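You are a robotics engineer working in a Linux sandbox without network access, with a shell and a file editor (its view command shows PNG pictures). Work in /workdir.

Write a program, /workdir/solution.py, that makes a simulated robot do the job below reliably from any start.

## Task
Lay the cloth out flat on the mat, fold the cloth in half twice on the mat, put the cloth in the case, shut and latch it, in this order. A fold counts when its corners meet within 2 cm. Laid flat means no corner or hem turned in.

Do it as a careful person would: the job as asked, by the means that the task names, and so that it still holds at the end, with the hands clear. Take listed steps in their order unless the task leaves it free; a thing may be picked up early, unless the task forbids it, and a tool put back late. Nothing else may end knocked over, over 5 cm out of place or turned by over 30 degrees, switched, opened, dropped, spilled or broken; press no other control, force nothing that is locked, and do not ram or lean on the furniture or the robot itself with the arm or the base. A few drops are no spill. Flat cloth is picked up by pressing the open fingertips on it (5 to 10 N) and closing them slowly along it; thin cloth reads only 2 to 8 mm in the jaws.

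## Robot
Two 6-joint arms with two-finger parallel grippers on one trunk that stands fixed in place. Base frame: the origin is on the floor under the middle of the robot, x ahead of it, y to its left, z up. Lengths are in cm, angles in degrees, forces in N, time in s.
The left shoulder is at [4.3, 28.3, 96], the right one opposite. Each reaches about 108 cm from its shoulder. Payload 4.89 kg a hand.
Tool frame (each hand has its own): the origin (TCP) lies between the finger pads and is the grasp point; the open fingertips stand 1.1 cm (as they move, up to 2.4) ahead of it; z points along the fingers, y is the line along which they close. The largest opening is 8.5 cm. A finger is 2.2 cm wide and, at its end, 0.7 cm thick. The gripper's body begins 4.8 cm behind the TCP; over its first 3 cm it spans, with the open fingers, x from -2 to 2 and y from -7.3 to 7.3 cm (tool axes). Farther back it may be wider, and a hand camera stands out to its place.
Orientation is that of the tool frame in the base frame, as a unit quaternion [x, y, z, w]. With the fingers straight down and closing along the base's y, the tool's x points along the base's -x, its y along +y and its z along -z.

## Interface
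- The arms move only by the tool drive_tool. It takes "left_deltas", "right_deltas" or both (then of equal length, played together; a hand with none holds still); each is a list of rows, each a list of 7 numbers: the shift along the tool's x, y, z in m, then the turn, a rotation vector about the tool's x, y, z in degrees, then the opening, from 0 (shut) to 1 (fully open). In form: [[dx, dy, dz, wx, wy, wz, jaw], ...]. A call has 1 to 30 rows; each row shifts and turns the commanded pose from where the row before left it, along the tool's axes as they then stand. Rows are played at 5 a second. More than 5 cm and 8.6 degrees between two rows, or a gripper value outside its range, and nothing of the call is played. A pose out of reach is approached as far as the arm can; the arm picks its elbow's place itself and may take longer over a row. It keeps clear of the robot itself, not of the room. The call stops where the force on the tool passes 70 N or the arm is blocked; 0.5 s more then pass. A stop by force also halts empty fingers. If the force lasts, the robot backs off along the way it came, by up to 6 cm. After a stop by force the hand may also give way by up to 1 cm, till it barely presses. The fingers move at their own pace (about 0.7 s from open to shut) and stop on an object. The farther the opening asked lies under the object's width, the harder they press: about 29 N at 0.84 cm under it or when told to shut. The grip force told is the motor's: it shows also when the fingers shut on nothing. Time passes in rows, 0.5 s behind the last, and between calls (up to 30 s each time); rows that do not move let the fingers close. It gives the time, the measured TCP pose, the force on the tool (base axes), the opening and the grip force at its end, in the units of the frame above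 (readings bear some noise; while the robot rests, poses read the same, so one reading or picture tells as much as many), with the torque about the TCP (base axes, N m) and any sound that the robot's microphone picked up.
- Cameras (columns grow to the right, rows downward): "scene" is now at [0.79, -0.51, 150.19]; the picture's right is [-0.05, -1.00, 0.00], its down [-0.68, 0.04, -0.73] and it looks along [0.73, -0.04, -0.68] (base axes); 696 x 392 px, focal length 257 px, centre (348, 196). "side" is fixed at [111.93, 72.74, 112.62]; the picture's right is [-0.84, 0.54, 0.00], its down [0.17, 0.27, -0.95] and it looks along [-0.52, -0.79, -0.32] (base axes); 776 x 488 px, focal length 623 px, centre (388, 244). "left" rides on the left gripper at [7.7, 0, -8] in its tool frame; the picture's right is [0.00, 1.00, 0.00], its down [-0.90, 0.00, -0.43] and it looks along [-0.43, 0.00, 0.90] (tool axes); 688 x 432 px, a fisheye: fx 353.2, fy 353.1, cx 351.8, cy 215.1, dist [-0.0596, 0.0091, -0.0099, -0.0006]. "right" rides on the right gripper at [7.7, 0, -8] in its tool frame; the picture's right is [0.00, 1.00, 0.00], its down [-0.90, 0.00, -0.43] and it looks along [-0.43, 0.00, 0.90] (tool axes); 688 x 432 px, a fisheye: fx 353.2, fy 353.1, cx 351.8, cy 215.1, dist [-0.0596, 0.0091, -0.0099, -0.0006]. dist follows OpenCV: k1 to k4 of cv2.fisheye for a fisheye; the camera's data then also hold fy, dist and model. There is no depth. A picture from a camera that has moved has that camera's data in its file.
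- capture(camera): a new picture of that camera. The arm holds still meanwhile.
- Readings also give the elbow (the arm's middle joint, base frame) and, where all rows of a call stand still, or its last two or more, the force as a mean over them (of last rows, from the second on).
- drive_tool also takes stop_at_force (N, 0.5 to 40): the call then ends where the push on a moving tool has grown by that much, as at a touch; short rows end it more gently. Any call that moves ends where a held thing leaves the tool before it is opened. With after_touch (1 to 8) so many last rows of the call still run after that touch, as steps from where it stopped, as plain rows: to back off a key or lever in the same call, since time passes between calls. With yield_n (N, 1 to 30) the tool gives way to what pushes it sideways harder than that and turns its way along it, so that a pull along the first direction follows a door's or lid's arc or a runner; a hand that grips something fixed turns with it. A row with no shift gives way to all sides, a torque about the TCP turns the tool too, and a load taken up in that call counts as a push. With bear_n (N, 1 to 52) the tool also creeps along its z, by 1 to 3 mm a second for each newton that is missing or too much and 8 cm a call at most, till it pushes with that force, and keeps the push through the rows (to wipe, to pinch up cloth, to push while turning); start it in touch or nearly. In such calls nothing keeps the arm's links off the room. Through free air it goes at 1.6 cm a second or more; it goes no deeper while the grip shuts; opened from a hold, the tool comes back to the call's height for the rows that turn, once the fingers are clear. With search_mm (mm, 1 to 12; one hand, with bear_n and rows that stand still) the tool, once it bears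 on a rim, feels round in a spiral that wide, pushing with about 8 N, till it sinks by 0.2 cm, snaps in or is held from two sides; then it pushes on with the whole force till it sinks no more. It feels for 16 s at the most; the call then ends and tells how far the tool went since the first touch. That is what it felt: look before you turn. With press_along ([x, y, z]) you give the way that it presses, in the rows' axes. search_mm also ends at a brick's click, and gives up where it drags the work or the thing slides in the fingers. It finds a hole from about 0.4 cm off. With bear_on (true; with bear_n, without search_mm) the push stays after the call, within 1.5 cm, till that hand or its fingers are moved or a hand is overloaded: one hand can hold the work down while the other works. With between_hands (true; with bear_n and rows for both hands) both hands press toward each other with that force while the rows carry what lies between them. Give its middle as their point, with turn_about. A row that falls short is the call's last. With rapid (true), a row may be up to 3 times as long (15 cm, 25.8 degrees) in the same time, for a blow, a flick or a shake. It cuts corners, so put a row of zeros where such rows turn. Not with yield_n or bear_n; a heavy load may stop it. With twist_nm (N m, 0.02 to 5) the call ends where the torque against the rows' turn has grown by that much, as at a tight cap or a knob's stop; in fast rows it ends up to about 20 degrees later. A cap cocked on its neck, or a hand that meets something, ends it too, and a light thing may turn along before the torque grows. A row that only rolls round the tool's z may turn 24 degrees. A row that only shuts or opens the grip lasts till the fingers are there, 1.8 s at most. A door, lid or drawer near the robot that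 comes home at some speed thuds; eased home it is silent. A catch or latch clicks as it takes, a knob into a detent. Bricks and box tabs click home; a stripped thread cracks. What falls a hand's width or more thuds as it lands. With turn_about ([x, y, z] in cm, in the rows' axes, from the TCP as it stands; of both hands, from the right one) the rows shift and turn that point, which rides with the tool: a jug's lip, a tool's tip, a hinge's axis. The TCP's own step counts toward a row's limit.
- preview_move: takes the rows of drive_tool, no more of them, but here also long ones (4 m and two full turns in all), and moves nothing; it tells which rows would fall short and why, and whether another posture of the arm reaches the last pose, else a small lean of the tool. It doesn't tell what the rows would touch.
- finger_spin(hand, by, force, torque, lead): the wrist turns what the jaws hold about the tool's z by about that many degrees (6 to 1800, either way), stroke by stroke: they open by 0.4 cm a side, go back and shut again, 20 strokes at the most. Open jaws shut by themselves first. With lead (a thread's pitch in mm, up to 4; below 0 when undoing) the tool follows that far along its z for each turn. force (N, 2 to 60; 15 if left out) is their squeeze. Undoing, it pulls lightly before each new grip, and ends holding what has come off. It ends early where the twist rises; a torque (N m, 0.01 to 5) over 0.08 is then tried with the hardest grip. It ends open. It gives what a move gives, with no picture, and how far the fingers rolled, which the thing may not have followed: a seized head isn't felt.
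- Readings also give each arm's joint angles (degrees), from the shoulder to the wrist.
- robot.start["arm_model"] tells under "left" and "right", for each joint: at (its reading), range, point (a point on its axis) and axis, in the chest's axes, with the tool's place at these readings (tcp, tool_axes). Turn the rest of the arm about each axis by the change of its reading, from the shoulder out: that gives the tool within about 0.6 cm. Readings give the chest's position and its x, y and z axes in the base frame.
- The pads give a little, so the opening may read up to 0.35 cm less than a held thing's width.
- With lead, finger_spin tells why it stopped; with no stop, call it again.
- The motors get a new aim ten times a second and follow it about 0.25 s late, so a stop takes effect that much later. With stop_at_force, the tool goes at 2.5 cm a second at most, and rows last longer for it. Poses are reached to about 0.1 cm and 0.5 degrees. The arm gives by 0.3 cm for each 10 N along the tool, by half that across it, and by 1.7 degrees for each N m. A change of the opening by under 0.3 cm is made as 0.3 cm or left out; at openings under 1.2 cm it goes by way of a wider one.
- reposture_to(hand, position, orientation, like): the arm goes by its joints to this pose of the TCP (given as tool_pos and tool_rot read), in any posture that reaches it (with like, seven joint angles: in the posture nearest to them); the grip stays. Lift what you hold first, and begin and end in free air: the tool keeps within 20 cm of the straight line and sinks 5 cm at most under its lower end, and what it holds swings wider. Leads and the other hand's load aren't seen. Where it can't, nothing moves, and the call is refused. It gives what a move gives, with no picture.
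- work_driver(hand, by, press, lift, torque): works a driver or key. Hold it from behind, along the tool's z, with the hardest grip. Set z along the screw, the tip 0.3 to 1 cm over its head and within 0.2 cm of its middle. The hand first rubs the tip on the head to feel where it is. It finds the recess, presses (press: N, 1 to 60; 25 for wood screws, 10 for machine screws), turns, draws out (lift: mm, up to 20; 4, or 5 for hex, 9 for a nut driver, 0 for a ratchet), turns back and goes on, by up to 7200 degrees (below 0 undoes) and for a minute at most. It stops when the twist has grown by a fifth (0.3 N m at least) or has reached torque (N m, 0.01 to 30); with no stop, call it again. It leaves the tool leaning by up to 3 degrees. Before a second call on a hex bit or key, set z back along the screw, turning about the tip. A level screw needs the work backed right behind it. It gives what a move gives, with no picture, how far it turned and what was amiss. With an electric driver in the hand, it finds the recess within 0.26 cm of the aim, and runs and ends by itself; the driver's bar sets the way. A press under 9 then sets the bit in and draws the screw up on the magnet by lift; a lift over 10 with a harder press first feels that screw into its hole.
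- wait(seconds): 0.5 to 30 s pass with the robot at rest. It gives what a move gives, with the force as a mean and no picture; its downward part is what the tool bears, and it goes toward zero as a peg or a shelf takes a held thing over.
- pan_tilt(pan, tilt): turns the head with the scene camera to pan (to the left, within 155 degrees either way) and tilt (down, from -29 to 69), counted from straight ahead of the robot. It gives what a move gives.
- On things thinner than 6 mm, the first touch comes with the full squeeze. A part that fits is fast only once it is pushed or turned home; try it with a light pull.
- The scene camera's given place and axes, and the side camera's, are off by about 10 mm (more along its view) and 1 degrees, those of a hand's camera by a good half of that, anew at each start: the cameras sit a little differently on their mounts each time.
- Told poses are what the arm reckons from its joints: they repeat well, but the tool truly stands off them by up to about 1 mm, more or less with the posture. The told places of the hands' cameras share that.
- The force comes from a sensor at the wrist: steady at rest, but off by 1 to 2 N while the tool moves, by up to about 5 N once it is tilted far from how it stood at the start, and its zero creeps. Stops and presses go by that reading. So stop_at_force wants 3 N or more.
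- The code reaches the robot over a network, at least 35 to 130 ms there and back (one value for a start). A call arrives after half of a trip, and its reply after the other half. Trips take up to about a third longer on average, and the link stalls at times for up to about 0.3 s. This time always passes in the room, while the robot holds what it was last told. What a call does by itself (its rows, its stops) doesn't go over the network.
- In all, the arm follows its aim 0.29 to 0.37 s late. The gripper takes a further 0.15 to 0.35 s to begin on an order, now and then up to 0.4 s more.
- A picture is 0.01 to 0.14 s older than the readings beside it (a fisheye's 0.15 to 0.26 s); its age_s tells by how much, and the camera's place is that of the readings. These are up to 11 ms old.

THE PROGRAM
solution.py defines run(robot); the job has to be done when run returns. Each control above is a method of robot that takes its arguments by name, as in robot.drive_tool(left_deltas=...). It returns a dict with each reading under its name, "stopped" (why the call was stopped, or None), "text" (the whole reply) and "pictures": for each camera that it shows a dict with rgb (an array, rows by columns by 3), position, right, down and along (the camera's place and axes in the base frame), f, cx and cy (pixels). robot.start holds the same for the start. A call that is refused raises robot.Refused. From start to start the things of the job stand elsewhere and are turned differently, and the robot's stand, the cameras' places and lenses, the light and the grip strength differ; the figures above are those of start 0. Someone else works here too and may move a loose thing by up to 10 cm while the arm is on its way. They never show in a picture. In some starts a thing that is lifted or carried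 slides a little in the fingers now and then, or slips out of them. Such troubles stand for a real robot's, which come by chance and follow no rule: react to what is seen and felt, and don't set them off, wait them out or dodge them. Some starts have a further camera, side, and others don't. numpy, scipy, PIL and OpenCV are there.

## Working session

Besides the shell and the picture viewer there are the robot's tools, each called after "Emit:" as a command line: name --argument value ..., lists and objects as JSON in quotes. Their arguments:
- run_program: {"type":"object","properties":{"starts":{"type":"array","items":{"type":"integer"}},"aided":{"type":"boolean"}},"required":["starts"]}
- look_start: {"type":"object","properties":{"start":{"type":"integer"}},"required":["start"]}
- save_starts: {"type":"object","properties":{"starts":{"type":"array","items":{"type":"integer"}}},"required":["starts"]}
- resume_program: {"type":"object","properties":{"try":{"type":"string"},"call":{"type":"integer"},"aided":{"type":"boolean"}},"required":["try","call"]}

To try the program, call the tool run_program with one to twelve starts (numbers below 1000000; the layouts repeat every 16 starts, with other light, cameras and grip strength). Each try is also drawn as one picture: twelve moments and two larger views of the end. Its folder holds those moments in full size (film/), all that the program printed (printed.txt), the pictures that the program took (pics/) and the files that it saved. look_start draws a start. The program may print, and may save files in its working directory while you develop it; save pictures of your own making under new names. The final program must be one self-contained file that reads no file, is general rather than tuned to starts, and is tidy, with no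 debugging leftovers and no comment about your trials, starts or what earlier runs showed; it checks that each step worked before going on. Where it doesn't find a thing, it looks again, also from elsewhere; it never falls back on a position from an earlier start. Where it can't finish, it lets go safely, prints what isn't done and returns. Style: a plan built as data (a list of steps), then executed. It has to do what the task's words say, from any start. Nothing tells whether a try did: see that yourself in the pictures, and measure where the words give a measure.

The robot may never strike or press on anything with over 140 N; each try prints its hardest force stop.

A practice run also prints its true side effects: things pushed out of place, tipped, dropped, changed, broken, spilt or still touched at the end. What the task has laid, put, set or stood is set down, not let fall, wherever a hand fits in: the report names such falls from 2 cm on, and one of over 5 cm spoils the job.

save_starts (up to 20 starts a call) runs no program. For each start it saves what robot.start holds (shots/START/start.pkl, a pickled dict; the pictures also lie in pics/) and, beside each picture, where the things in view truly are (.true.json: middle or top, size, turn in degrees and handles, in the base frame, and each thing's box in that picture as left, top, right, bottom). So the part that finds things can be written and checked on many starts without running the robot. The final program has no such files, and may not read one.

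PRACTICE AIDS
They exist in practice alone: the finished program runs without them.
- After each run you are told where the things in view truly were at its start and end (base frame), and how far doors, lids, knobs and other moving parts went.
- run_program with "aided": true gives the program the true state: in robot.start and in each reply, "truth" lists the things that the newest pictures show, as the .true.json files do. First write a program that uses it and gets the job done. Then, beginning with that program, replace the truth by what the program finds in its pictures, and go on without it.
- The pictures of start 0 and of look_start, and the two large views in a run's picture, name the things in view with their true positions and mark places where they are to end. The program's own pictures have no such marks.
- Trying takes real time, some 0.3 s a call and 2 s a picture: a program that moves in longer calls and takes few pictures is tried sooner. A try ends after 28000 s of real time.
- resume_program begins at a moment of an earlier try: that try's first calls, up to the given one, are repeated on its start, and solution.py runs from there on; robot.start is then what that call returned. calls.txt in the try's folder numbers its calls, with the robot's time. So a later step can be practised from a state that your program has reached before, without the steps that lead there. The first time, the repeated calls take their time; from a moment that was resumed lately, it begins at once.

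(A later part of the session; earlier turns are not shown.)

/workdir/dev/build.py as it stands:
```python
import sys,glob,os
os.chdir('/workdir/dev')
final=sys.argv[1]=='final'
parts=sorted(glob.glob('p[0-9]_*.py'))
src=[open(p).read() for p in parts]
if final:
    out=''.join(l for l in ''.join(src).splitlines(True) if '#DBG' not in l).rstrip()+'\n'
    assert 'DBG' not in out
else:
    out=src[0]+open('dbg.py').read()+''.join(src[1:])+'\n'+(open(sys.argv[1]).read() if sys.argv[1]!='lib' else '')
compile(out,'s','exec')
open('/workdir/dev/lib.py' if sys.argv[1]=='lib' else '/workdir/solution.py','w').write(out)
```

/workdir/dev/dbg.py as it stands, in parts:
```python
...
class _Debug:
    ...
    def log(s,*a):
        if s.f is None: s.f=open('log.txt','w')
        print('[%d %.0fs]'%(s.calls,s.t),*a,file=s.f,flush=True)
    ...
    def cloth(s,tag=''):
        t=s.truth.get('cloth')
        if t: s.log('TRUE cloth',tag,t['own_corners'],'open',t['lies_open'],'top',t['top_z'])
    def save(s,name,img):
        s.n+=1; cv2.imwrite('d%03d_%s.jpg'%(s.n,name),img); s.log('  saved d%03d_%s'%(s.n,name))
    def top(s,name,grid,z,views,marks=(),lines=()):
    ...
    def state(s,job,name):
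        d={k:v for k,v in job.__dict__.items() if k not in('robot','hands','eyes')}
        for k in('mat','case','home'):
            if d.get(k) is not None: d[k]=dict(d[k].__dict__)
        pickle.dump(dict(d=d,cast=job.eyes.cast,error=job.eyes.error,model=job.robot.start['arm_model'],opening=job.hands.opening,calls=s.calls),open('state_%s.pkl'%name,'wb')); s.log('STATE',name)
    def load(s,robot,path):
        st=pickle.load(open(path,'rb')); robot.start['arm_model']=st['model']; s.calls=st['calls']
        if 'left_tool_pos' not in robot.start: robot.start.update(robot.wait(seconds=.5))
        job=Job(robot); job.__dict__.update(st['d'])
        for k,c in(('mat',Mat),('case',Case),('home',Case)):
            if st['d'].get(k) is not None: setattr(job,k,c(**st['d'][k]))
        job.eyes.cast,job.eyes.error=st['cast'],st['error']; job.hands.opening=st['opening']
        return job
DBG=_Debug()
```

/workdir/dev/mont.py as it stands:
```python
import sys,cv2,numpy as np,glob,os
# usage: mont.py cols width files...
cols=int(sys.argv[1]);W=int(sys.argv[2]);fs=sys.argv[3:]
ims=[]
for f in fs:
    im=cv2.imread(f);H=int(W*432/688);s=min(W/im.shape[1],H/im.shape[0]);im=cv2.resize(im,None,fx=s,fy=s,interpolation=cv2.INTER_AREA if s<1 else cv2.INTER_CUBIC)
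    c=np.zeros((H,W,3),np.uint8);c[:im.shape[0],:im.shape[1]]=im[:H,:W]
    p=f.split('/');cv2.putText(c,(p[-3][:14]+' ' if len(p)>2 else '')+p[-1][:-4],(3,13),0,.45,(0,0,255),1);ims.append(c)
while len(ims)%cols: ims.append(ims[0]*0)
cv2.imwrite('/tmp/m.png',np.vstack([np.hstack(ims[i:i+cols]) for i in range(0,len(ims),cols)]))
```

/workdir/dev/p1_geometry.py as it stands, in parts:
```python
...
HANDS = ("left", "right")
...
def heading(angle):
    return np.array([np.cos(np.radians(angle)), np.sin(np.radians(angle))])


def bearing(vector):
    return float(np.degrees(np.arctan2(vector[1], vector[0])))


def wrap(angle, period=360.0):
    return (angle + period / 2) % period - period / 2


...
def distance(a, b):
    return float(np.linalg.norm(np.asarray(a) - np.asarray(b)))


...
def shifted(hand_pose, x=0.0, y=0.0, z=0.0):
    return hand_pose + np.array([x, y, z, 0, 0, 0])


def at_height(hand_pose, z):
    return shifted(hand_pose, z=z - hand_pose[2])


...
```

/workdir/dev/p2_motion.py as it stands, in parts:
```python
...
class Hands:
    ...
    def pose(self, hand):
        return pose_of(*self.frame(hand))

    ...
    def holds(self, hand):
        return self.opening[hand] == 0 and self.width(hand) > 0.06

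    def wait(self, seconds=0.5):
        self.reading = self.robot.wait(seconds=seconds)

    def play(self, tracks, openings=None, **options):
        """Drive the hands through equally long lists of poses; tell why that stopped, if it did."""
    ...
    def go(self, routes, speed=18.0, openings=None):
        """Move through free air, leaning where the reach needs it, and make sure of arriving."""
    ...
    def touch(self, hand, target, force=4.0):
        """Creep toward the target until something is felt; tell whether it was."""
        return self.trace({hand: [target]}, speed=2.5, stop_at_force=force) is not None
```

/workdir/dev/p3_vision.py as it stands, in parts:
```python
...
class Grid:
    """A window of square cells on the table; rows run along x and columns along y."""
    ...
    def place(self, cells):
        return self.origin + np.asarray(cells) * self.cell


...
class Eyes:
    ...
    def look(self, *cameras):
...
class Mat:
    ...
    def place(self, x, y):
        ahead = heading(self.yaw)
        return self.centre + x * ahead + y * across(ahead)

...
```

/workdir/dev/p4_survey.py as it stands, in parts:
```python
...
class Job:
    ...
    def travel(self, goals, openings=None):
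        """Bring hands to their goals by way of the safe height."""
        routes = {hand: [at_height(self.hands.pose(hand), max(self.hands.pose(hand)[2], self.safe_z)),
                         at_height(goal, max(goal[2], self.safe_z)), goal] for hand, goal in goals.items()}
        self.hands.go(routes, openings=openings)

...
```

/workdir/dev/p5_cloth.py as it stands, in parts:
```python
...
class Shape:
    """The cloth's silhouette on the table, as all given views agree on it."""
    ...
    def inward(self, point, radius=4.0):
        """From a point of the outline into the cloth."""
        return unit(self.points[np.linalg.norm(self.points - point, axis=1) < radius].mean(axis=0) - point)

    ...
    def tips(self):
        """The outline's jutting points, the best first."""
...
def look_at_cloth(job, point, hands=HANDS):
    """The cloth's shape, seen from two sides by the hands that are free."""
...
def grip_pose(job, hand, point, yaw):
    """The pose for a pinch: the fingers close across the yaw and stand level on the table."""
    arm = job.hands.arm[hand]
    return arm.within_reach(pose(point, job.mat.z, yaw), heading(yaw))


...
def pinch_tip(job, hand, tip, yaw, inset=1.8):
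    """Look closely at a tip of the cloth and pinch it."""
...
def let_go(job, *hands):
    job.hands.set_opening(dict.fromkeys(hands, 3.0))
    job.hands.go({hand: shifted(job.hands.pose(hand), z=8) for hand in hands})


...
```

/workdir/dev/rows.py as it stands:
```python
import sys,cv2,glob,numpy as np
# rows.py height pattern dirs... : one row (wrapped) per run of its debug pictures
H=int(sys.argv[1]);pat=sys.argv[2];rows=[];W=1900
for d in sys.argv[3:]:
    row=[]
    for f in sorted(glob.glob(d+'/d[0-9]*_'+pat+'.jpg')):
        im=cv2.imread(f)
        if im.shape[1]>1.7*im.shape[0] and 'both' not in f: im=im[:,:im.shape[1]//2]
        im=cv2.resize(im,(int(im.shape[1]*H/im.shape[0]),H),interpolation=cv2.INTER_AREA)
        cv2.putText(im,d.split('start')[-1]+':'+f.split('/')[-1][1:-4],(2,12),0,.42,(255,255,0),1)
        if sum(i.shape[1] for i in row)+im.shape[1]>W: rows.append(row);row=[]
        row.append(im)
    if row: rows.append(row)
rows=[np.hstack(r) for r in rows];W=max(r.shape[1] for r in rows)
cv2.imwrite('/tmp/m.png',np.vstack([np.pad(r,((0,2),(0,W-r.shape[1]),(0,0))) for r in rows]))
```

View /tmp/m.png

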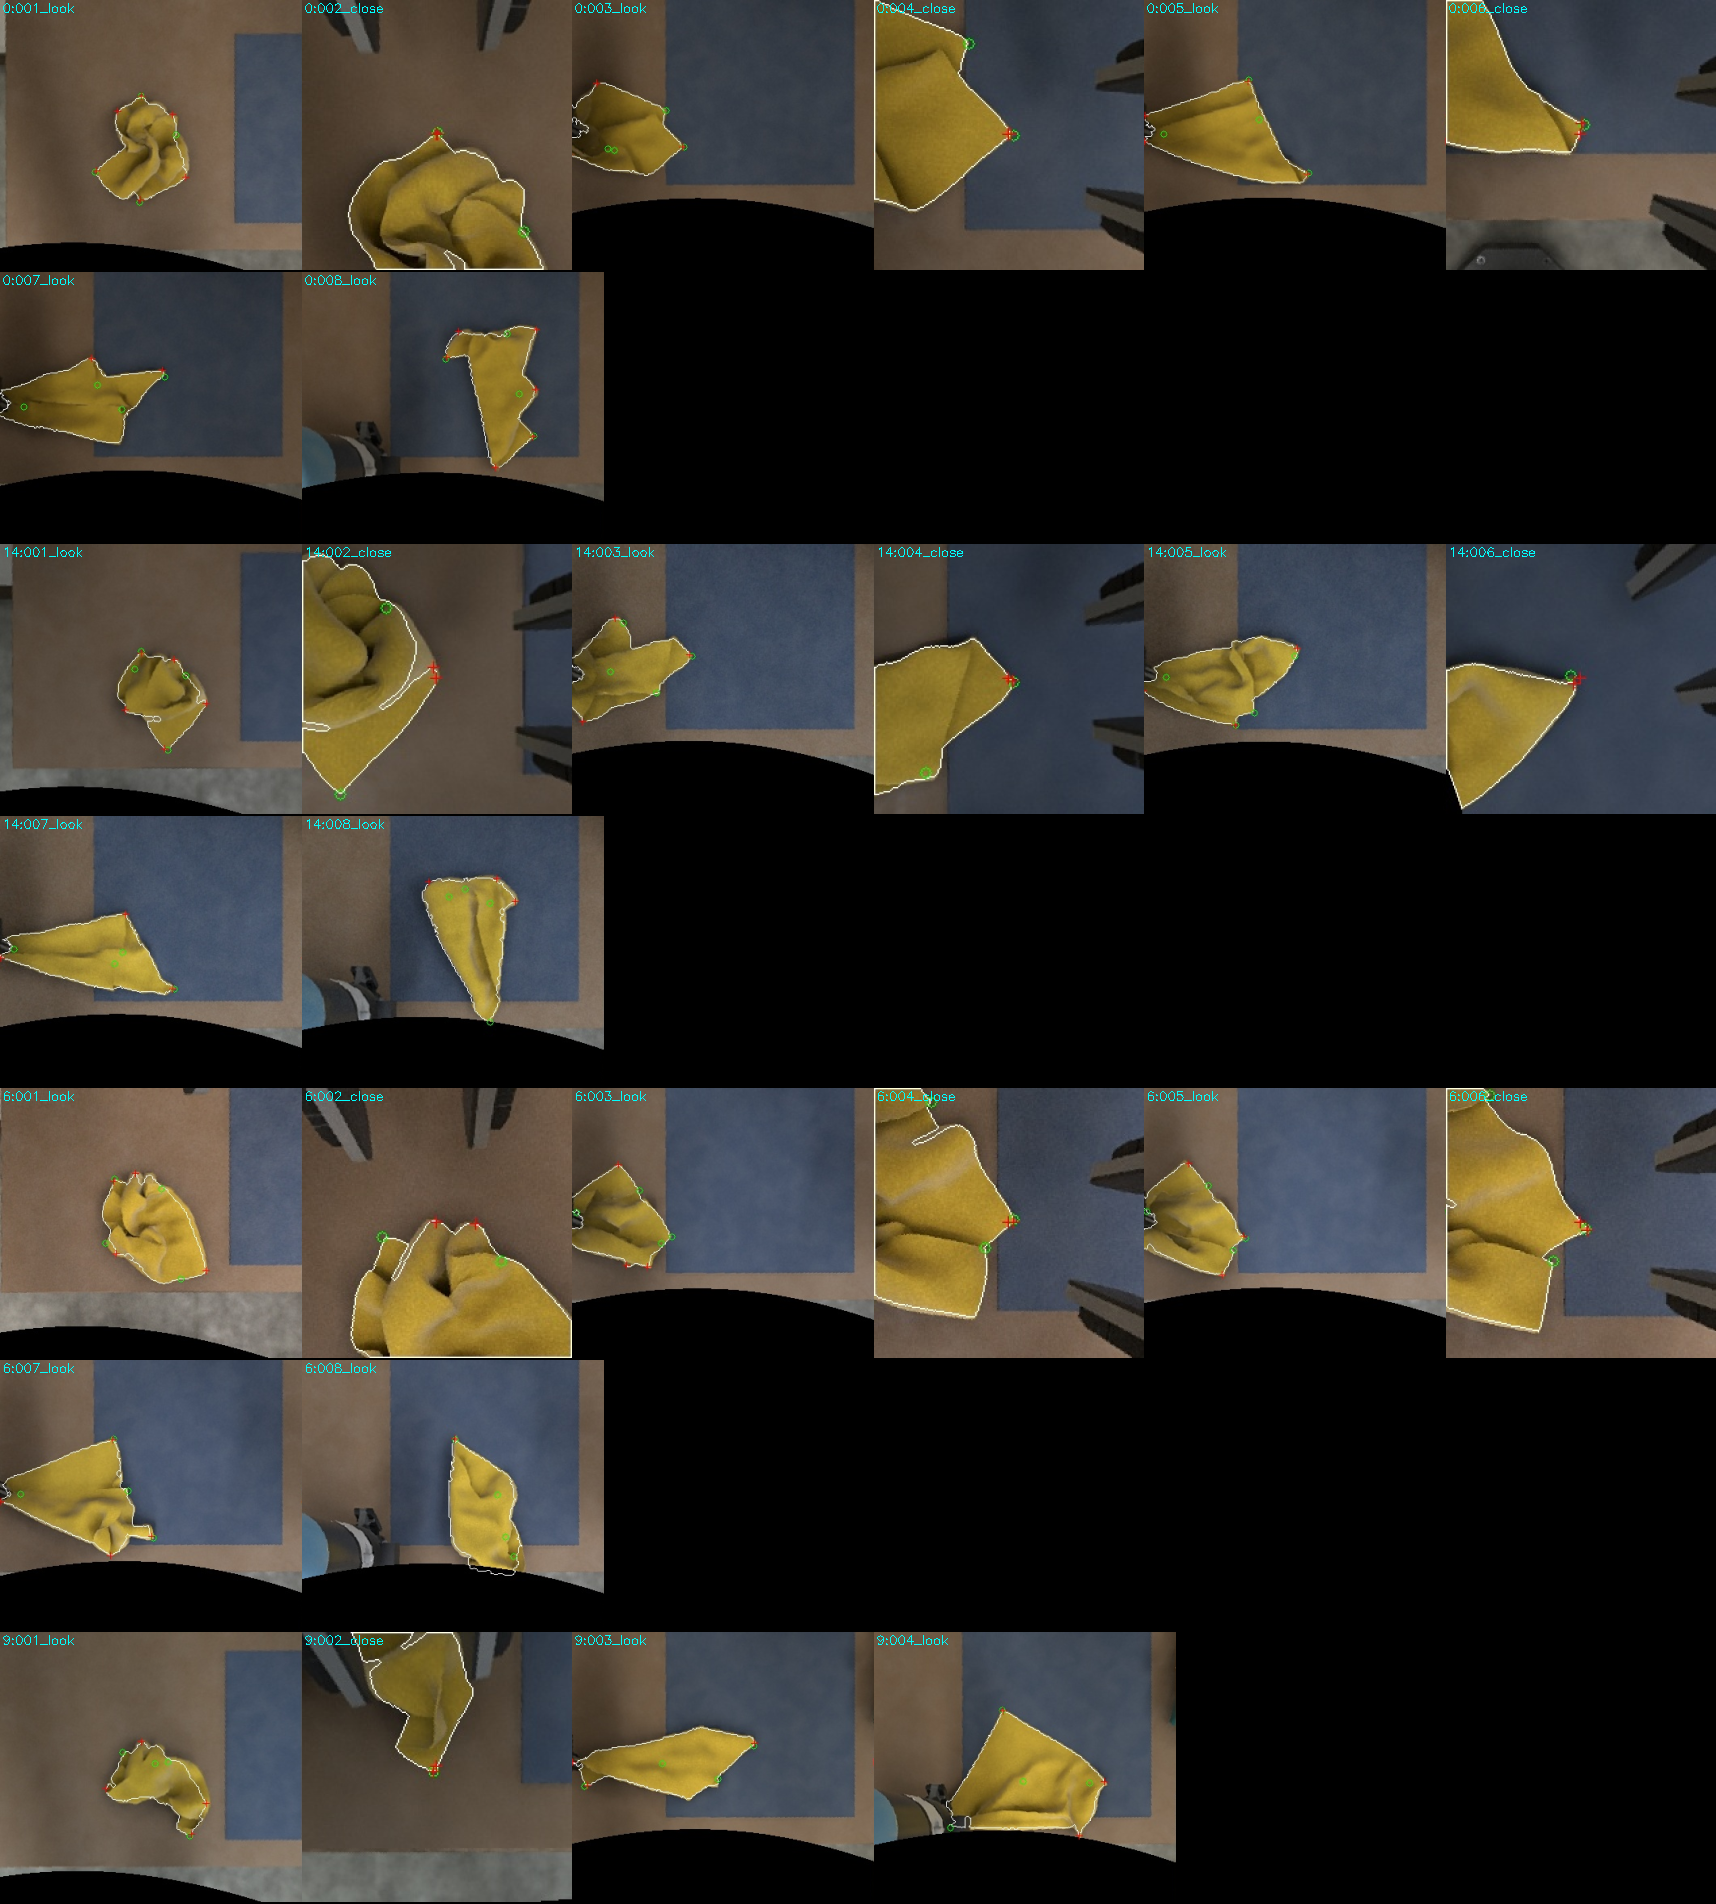

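```bash
cd /workdir/runs; sed -n '/^\[68 /,/^\[84 /p' 006_start6/log.txt | grep drive | cut -d'|' -f1 | cut -c1-150; grep -h -A1 bear_n 006_start{0,9,14}/log.txt | grep drive | cut -c1-170; python3 ../dev/mont.py 4 460 $(for s in 0 6 9 14; do ls 006_start$s/pics/*side.png | tail -1; done)
```

```text
[69 129s]   drive  l [ 72.8  32.8  75.5 -90.1   0.1  -0.2] w2.99 F[ 0.1 -0.3  0.5] 
[70 130s]   drive  l [ 72.8  32.8  83.5 -90.1   0.1  -0.1] w2.99 F[-0.3 -0.1 -0.1] 
[71 133s]   drive  l [ 72.8  32.8  83.5 -90.1   0.1  -0.2] w2.99 F[-0.4 -0.1  0. ] 
[72 138s]   drive  l [  70.    16.8   84.1 -102.1   -0.1    0.2] w3.61 F[ 0.3 -0.2  0.1] 
[75 141s]   drive  l [ 70.1  18.1  75.3 -96.6   0.1  -0.2] w3.61 F[ 0.1 -0.2  0.1] 
[76 142s]   drive {'stop_at_force': 3.5} l [ 70.2  18.1  74.1 -96.1   0.2  -0.2] w3.61 F[-0.3  0.   1.7] 
[77 150s]   drive {'bear_n': 6} l [ 70.3  18.1  74.1 -96.1   0.1   0.2] w0.12 F[1.  0.7 6.1] 
[78 150s]   drive  l [ 70.2  18.1  75.4 -96.1  -0.1   0.2] w0.07 F[ 0.2 -0.2 -0.2] 
[79 155s]   drive  l [ 72.9 -12.  113.2 -89.8  11.9  -9.4] w0.07 F[ 0.7 -0.1 -0.6] 
[81 163s]   drive  l [ 73.   32.8  75.4 -90.3   0.2  -0.2] w0.07 F[ 0.1 -0.4  0.4] 
[82 167s]   drive  l [ 73.   32.8  75.4 -90.3   0.1  -0.1] w0.07 F[ 0.1 -0.3  0.8] 
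[58 105s]   drive {'bear_n': 6} l [85.4 34.7 74.1  0.9  0.3 -0.5] w0.15 F[-1.4 -0.4  5.8] | r [ 51.8 -35.9 109.3  -0.1  -0.1  -0.1] w8.51 F[-0.   1.5 -0.5]  
[59 106s]   drive  l [85.4 34.6 75.4  0.9  0.3 -0.5] w0.15 F[0.1 0.5 0. ] | r [ 51.8 -35.9 109.3  -0.1  -0.2  -0.1] w8.51 F[-0.1  1.4 -0.6]  
[77 146s]   drive {'bear_n': 6} l [ 70.8  16.   74.3 -95.4   0.3  -0.3] w0.20 F[-0.2  0.3  6.1] | r [ 52.  -36.1 109.3  -0.    0.   -0.2] w8.51 F[-0.5  0.9 -0. ]  
[78 146s]   drive  l [ 70.8  16.   75.5 -95.4   0.1  -0.3] w0.20 F[ 0.2  0.1 -0.6] | r [ 52.  -36.1 109.3  -0.    0.   -0.2] w8.51 F[-0.4  0.8 -0.4]  
[96 191s]   drive {'bear_n': 6} l [ 65.5   6.3  74.3 -81.5   0.2   0.3] w0.20 F[-0.2  1.   6.1] | r [ 52.1 -36.1 109.4   0.1   0.   -0.2] w8.51 F[-0.7  1.7  0.8]  
[97 192s]   drive  l [ 65.4   6.3  75.5 -81.5   0.2   0.3] w0.15 F[-0.5  0.4  0.5] | r [ 52.1 -36.1 109.4   0.1   0.   -0.2] w8.51 F[-0.8  1.5  1. ]  
[113 231s]   drive {'bear_n': 6} l [ 72.7  32.9  83.7 -89.8  -0.2  -0. ] w2.97 F[-0.2  0.2  0.8] | r [73.5 11.4 74.3 53.2  0.3  0. ] w0.15 F[-1.5  2.   6.3]  
[114 232s]   drive  l [ 72.7  32.9  83.7 -89.8  -0.2  -0. ] w2.97 F[-0.4  0.2  0.8] | r [73.5 11.3 75.4 53.2  0.3  0. ] w0.15 F[-1.   0.7 -0.4]  
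[58 106s]   drive {'bear_n': 6} l [66.1 24.4 74.1 14.8  0.2  0.3] w0.20 F[-0.   0.2  6.1] | r [ 51.8 -35.9 108.9  -0.2   0.3   0.2] w8.53 F[0.3 0.1 0.3]  
[59 107s]   drive  l [66.1 24.4 75.3 14.8  0.1  0.2] w0.16 F[-0.2  0.2  0. ] | r [ 51.9 -35.9 108.9  -0.2   0.3   0.2] w8.53 F[0.2 0.2 0.3]  
[72 140s]   drive {'bear_n': 6} l [ 73.   33.   75.8 -90.2   0.2   0.3] w0.20 F[ 0.4 -0.4 -0.3] | r [70.3 10.8 74.4 34.2  0.1  0.1] w0.16 F[ 0.  -0.2  6.2]  
[73 141s]   drive  l [ 73.   33.   75.8 -90.2   0.2   0.3] w0.20 F[ 0.6 -0.3 -0.1] | r [70.2 10.8 75.6 34.2  0.1  0.1] w0.16 F[ 0.  -0.2 -0.1]  
[58 110s]   drive {'bear_n': 6} l [ 71.2  26.   74.1 -81.4   0.1   0.2] w0.16 F[0.3 0.2 6. ] | r [ 52.2 -36.1 109.3   0.5   0.1  -0.2] w8.51 F[0.4 0.2 0.1]  
[59 111s]   drive  l [ 71.2  26.   75.3 -81.5   0.1   0.1] w0.16 F[-0.2  0.2 -0.5] | r [ 52.2 -36.1 109.3   0.5   0.1  -0.2] w8.51 F[0.4 0.1 0.1]  
[77 151s]   drive {'bear_n': 6} l [ 77.2  14.5  74.3 -88.1   0.2   0. ] w0.20 F[-1.  -0.4  6.3] | r [ 52.  -36.  109.1  -0.    0.    0.3] w8.51 F[0.5 0.  0.1]  
[78 152s]   drive  l [ 77.2  14.5  75.5 -88.1   0.2   0.1] w0.20 F[0.3 0.1 0. ] | r [ 52.  -36.  109.1  -0.    0.    0.3] w8.51 F[ 0.5 -0.1  0.3]  
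[96 197s]   drive {'bear_n': 6} l [ 77.4   8.4  74.2 -62.5  -0.1   0.1] w0.23 F[ 0.7 -0.1  5.8] | r [ 51.9 -36.  109.2  -0.1   0.    0.1] w8.51 F[0.3 0.  0.1]  
[97 198s]   drive  l [ 77.4   8.5  75.5 -62.5  -0.1   0.1] w0.16 F[-0.7  0.6  0.1] | r [ 52.  -36.  109.2  -0.1   0.    0.1] w8.51 F[0.3 0.  0. ]  
[113 237s]   drive {'bear_n': 6} l [ 73.1  32.9  83.7 -89.8   0.2  -0.2] w2.95 F[-0.1  0.3  0.1] | r [ 75.4  10.7  74.2 -59.9   0.2   0.1] w0.16 F[0.8 0.6 6.2]  
[114 238s]   drive  l [ 73.1  32.9  83.7 -89.8   0.2  -0.2] w2.95 F[0.  0.2 0. ] | r [ 75.3  10.6  75.3 -59.9   0.2   0.1] w0.16 F[ 0.  -0.1 -0.2]  
```

View /tmp/m.png

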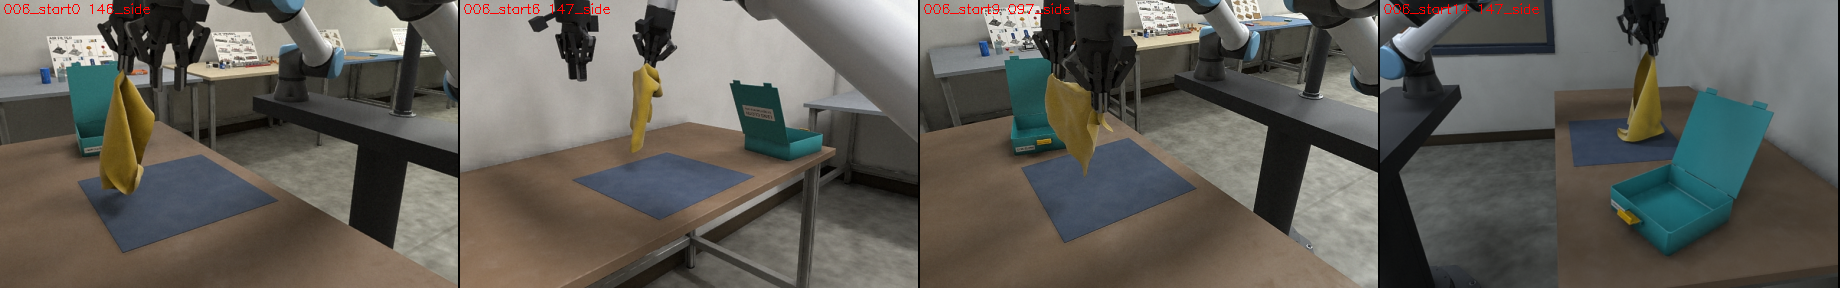

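```bash
cd /workdir/dev; sed -i 's/self.width(hand) > 0.06/self.width(hand) > 0.11/' p2_motion.py; cat > e5.py <<'E'
def run(robot):
    robot=DBG.wrap(robot)
    job=DBG.load(robot,'/workdir/runs/006_start9/state_tri.pkl'); H=job.hands; mat=job.mat
    D=np.array([83.4,10.])
    pinch_tip(job,'right',D,10)
    span=distance(H.pose('left')[:2],H.pose('right')[:2]); DBG.log('span',span)
    def two(x,z,yl,yr): return {'left':pose(mat.place(x,span/2),mat.z+z,yl),'right':pose(mat.place(x,-span/2),mat.z+z,yr)}
    H.go({h:at_height(H.pose(h),mat.z+24) for h in HANDS})
    mid=(H.pose('left')+H.pose('right'))[:2]/2; a0=bearing((H.pose('left')-H.pose('right'))[:2]); y0=H.pose('right')[3]
    R={h:[] for h in HANDS}
    for t in np.linspace(0,1,6)[1:]:
        c=mid+(mat.place(10,0)-mid)*t; d=heading(a0+(90-a0)*t)*span/2
        R['left'].append(pose(c+d,mat.z+24+4*t,-90));R['right'].append(pose(c-d,mat.z+24+4*t,y0+(-90-y0)*t))
    H.go(R); H.wait(1); robot.capture(camera='side'); DBG.cloth('hang')
    H.go({h:[two(*p)[h] for p in ((10,23,-90,-90),(-10,3.5,-70,-110),(-14,1.,-60,-115))] for h in HANDS},10)
    robot.capture(camera='side')
    let_go(job,*HANDS)
    shape=look_at_cloth(job,mat.centre); DBG.state(job,'flat');robot.capture(camera='side')
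E
python3 build.py e5.py
```

```text
(no output)
```

Emit:
resume_program --try "006_start9" --call 87 --aided true

```text
start 9: the program crashed; ended at 181 s after 7 calls; force stops 0; side effects: lc cloth is still touched; picture: runs/007_start9/film.png
truly, at the start (base frame, cm): cloth middle [74.1, 30.3, 75.8], its own corners [[79.9, 36.4, 74.1], [78.1, 28.0, 74.1], [64.4, 23.9, 74.1], [77.8, 30.4, 77.0]], 24% lying open; mat top [81.0, 0.0, 74.2], turned -90.0 degrees; case top [87.2, -32.0, 74.4], turned 165.0 degrees; case lid middle [83.7, -44.7, 88.7], turned to 112.0 degrees (shut 0.0, open 112.0); case middle [87.3, -31.6, 76.9], turned 165.0 degrees; case latch middle [90.2, -21.1, 78.4], turned to 75.0 degrees (shut 0.0, open 75.0)
truly, at the end (base frame, cm): cloth middle [67.9, 6.6, 75.2], its own corners [[69.6, -6.2, 74.3], [83.4, 10.9, 74.3], [61.4, 19.5, 74.1], [70.2, 6.0, 74.2]], 57% lying open; mat top [81.0, 0.0, 74.2], turned -90.0 degrees; case top [87.2, -32.0, 74.4], turned 165.0 degrees; case latch middle [90.2, -21.1, 78.4], turned to 75.0 degrees (shut 0.0, open 75.0); case middle [87.3, -31.6, 76.9], turned 165.0 degrees
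truly, parts that move: case lid turns from 0 (shut) to 112 (open) degrees: 112 at the start, 112 to 112 on the way, 112 at the end; case latch turns from 0 (shut) to 75 (open) degrees: 75 at the start, 75 to 75 on the way, 75 at the end
Traceback (most recent call last):
  File "solution.py", line 859, in run
    pinch_tip(job,'right',D,10)
    ~~~~~~~~~^^^^^^^^^^^^^^^^^^
  File "solution.py", line 836, in pinch_tip
    pinch(job, hand, grip_pose(job, hand, near[0] + inset * inward, yaw))
    ~~~~~^^^^^^^^^^^^^^^^^^^^^^^^^^^^^^^^^^^^^^^^^^^^^^^^^^^^^^^^^^^^^^^^
  File "solution.py", line 823, in pinch
    raise Trouble("the pinch came up empty")
<run_path>.Trouble: the pinch came up empty
```

```bash
cd /workdir/runs; L=$(ls | tail -1); echo $L; grep -E "TRUE cloth|span|area|STATE" $L/log.txt | cut -c1-200; tail -1 $L/calls.txt; python3 ../dev/mont.py 2 700 $(ls $L/pics/*side.png | tail -3) $L/d*look.jpg
```

```text
007_start9
94 180.8 s drive_toolls: cannot access '007_start9/pics/*side.png': No such file or directory
[ WARN:0@0.009] global loadsave.cpp:275 findDecoder imread_('007_start9/d*look.jpg'): can't open/read file: check file path/integrity
Traceback (most recent call last):
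  File "/workdir/runs/../dev/mont.py", line 6, in <module>
    im=cv2.imread(f);H=int(W*432/688);s=min(W/im.shape[1],H/im.shape[0]);im=cv2.resize(im,None,fx=s,fy=s,interpolation=cv2.INTER_AREA if s<1 else cv2.INTER_CUBIC)
                                              ^^^^^^^^
AttributeError: 'NoneType' object has no attribute 'shape'
```

View /tmp/m.png

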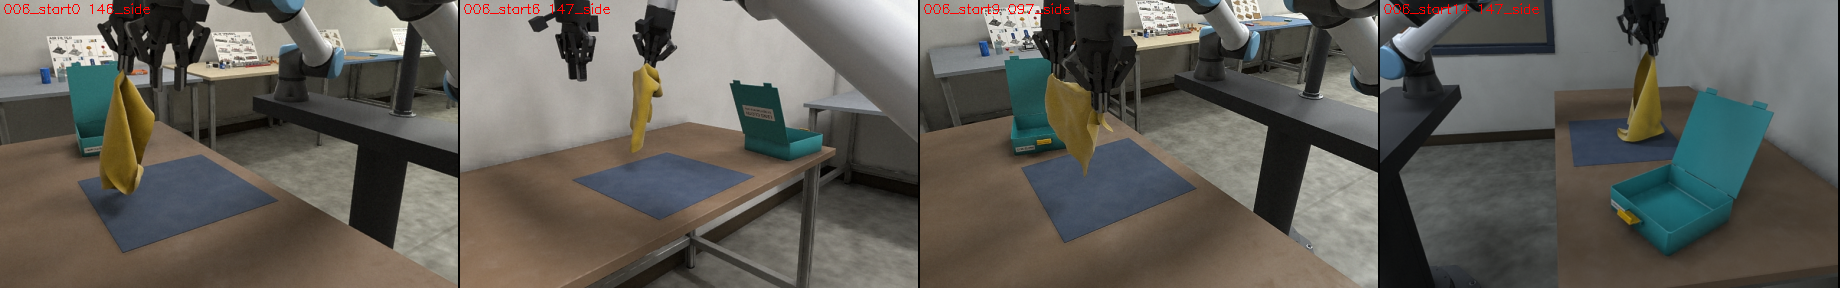

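```bash
cd /workdir/runs; cut -d'|' -f2 007_start9/log.txt | cut -c1-200; cat 007_start9/calls.txt | tail -8; cd ../dev; cat > e6.py <<'E'
def run(robot):
    robot=DBG.wrap(robot)
    job=DBG.load(robot,'/workdir/runs/006_start9/state_tri.pkl'); H=job.hands; mat=job.mat
    D=np.array([83.4,10.]); h='right'
    job.travel({h:shifted(grip_pose(job,h,D,10),z=10)},{h:3.6})
    for inset,width,force,turn,steps in ((1.8,3.6,6,0,4),(2.6,3.6,6,0,4),(2.6,3.6,9,0,1),(2.2,2.6,6,0,2),(2.6,3.6,6,90,2),(1.5,4.5,6,90,2),(2.4,3.6,6,45,2),(2.4,3.6,6,-45,2)):
        H.go({h:shifted(grip_pose(job,h,D,10),z=10)},openings={h:8.5})
        c=Shape(job,job.eyes.look(h),Grid(D,20,.1)); D=min(c.tips(),key=lambda t:distance(t,D)); i=c.inward(D)
        DBG.top('close',c.grid,mat.z,c.views,[D],[c.contour])
        g=grip_pose(job,h,D+inset*i,wrap(bearing(i)+turn-10,180)+10)
        H.go({h:shifted(g,z=5)},openings={h:width});H.go({h:shifted(g,z=1.2)})
        H.touch(h,shifted(g,z=-1),3.5); t=DBG.t
        w=[*np.linspace(width,0,steps+1)[1:],0]
        H.play({h:[H.pose(h)]*len(w)},{h:w},bear_n=force); w1=H.width(h); t=DBG.t-t
        v=job.eyes.look(h)[0]
        H.go({h:shifted(H.pose(h),z=4)}); v2=job.eyes.look(h)[0]
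        DBG.save('both',np.hstack([x.picture['rgb'][180:400,240:460,::-1] for x in (v,v2)]))
        print(inset,width,force,turn,steps,'->',w1,H.width(h),round(t,1),DBG.truth['cloth']['own_corners'][1],np.round(H.pose(h)[:3],1))
        H.go({h:shifted(H.pose(h),z=-3.4)}); let_go(job,h)
E
python3 build.py e6.py
```

```text
 r [83.4  9.9 84.1  9.9  8.6  2.2] w3.56 F[-0.2 -0.5 -0.6]  
[90 168s]   view right 0
[90 168s]   saved d001_close
 r [81.6  9.3 75.3 16.   2.7  1.2] w3.56 F[ 0.4  0.3 -0.3]  
 r [81.7  9.3 74.2 16.3  2.1  0.8] w3.60 F[-0.4  0.   2.1] stopped in row 6 (right hand): the force on the tool changed by as much as was asked; the  
 r [81.7  9.4 74.3 16.3  2.2  1. ] w0.00 F[-0.4  0.5  6. ]  
 r [81.7  9.4 75.4 16.3  2.2  0.9] w0.00 F[-0.2 -0.2  0. ]  
87 164.1 s capture
88 167.8 s drive_tool
89 168.9 s wait
90 169.0 s capture
91 170.8 s drive_tool
92 172.5 s drive_tool
93 179.9 s drive_tool
94 180.8 s drive_tool
```

Emit:
resume_program --try "006_start9" --call 87 --aided true

```text
start 9: the program crashed; ended at 185 s after 11 calls; force stops 0; side effects: lc cloth is still touched; picture: runs/008_start9/film.png
truly, at the start (base frame, cm): cloth middle [74.1, 30.3, 75.8], its own corners [[79.9, 36.4, 74.1], [78.1, 28.0, 74.1], [64.4, 23.9, 74.1], [77.8, 30.4, 77.0]], 24% lying open; mat top [81.0, 0.0, 74.2], turned -90.0 degrees; case top [87.2, -32.0, 74.4], turned 165.0 degrees; case lid middle [83.7, -44.7, 88.7], turned to 112.0 degrees (shut 0.0, open 112.0); case middle [87.3, -31.6, 76.9], turned 165.0 degrees; case latch middle [90.2, -21.1, 78.4], turned to 75.0 degrees (shut 0.0, open 75.0)
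truly, at the end (base frame, cm): cloth middle [67.8, 6.5, 75.2], its own corners [[69.9, -6.2, 74.3], [83.6, 10.1, 74.3], [61.4, 19.5, 74.1], [70.2, 6.0, 74.3]], 57% lying open; mat top [81.0, 0.0, 74.2], turned -90.0 degrees; case latch middle [90.2, -21.1, 78.4], turned to 75.0 degrees (shut 0.0, open 75.0); case middle [87.3, -31.6, 76.9], turned 165.0 degrees
truly, parts that move: case lid turns from 0 (shut) to 112 (open) degrees: 112 at the start, 112 to 112 on the way, 112 at the end; case latch turns from 0 (shut) to 75 (open) degrees: 75 at the start, 75 to 75 on the way, 75 at the end
Traceback (most recent call last):
  File "solution.py", line 870, in run
    H.go({h:shifted(H.pose(h),z=4)}); v2=job.eyes.look(h)[0]
    ~~~~^^^^^^^^^^^^^^^^^^^^^^^^^^^^
  File "solution.py", line 298, in go
    raise Trouble(f"the {hand} hand did not get through ({stopped or 'fell short'})")
<run_path>.Trouble: the right hand did not get through (stopped in row 2 (right hand): the held thing left the tool; the commanded pose is now the measured one)
```

```bash
cd /workdir/runs; L=$(ls | tail -1); rm /tmp/m.png; python3 ../dev/rows.py 208 '*' $L
```

```text
(no output)
```

View /tmp/m.png

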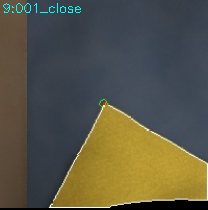

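```bash
cd /workdir/dev; sed -i 's/H.go({h:shifted(H.pose(h),z=4)}); v2/zz=H.pose(h); H.trace({h:[shifted(zz,z=4)]},6); v2/; s/H.go({h:shifted(H.pose(h),z=-3.4)}); let_go/H.trace({h:[shifted(zz,z=.6)]}); let_go/' e6.py; python3 build.py e6.py
```

```text
(no output)
```

Emit:
resume_program --try "006_start9" --call 87 --aided true

```text
start 9: the program ran to its end; ended at 348 s after 121 calls; force stops 0; side effects: lc cloth is still touched; picture: runs/009_start9/film.png
truly, at the start (base frame, cm): cloth middle [74.1, 30.3, 75.8], its own corners [[79.9, 36.4, 74.1], [78.1, 28.0, 74.1], [64.4, 23.9, 74.1], [77.8, 30.4, 77.0]], 24% lying open; mat top [81.0, 0.0, 74.2], turned -90.0 degrees; case top [87.2, -32.0, 74.4], turned 165.0 degrees; case lid middle [83.7, -44.7, 88.7], turned to 112.0 degrees (shut 0.0, open 112.0); case middle [87.3, -31.6, 76.9], turned 165.0 degrees; case latch middle [90.2, -21.1, 78.4], turned to 75.0 degrees (shut 0.0, open 75.0)
truly, at the end (base frame, cm): cloth middle [69.3, 7.8, 75.1], its own corners [[71.5, -7.8, 74.8], [81.3, 10.7, 74.3], [61.2, 19.5, 74.1], [70.2, 6.0, 74.2]], 61% lying open; mat top [81.0, 0.0, 74.2], turned -90.0 degrees; case latch middle [90.2, -21.1, 78.4], turned to 75.0 degrees (shut 0.0, open 75.0); case middle [87.3, -31.6, 76.9], turned 165.0 degrees
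truly, parts that move: case lid turns from 0 (shut) to 112 (open) degrees: 112 at the start, 112 to 112 on the way, 112 at the end; case latch turns from 0 (shut) to 75 (open) degrees: 75 at the start, 75 to 75 on the way, 75 at the end
1.8 3.6 6 0 4 -> 0.0 0.0 7.3 [83.4, 10.8, 74.3] [81.7  9.3 77.9]
2.6 3.6 6 0 4 -> 0.2 0.2 7.3 [82.7, 11.4, 78.9] [81.   9.4 77.8]
2.6 3.6 9 0 1 -> 0.2 0.2 2.3 [82.9, 11.4, 79.2] [81.4  9.6 77.7]
2.2 2.6 6 0 2 -> 0.16 0.16 2.3 [84.3, 11.0, 78.6] [82.2 10.  77.9]
2.6 3.6 6 90 2 -> 0.2 0.2 2.9 [82.1, 11.4, 76.9] [81.8 10.5 78.2]
1.5 4.5 6 90 2 -> 0.12 0.12 2.5 [82.7, 11.6, 77.0] [81.8 11.5 79.2]
2.4 3.6 6 45 2 -> 0.12 0.12 6.9 [82.8, 11.1, 74.7] [81.4 11.5 77.9]
2.4 3.6 6 -45 2 -> 0.2 0.2 6.9 [81.4, 10.3, 76.8] [81.6 10.8 78.1]
```

```bash
cd /workdir/runs; L=$(ls | tail -1); rm /tmp/m.png; python3 ../dev/rows.py 208 '*' $L
```

```text
(no output)
```

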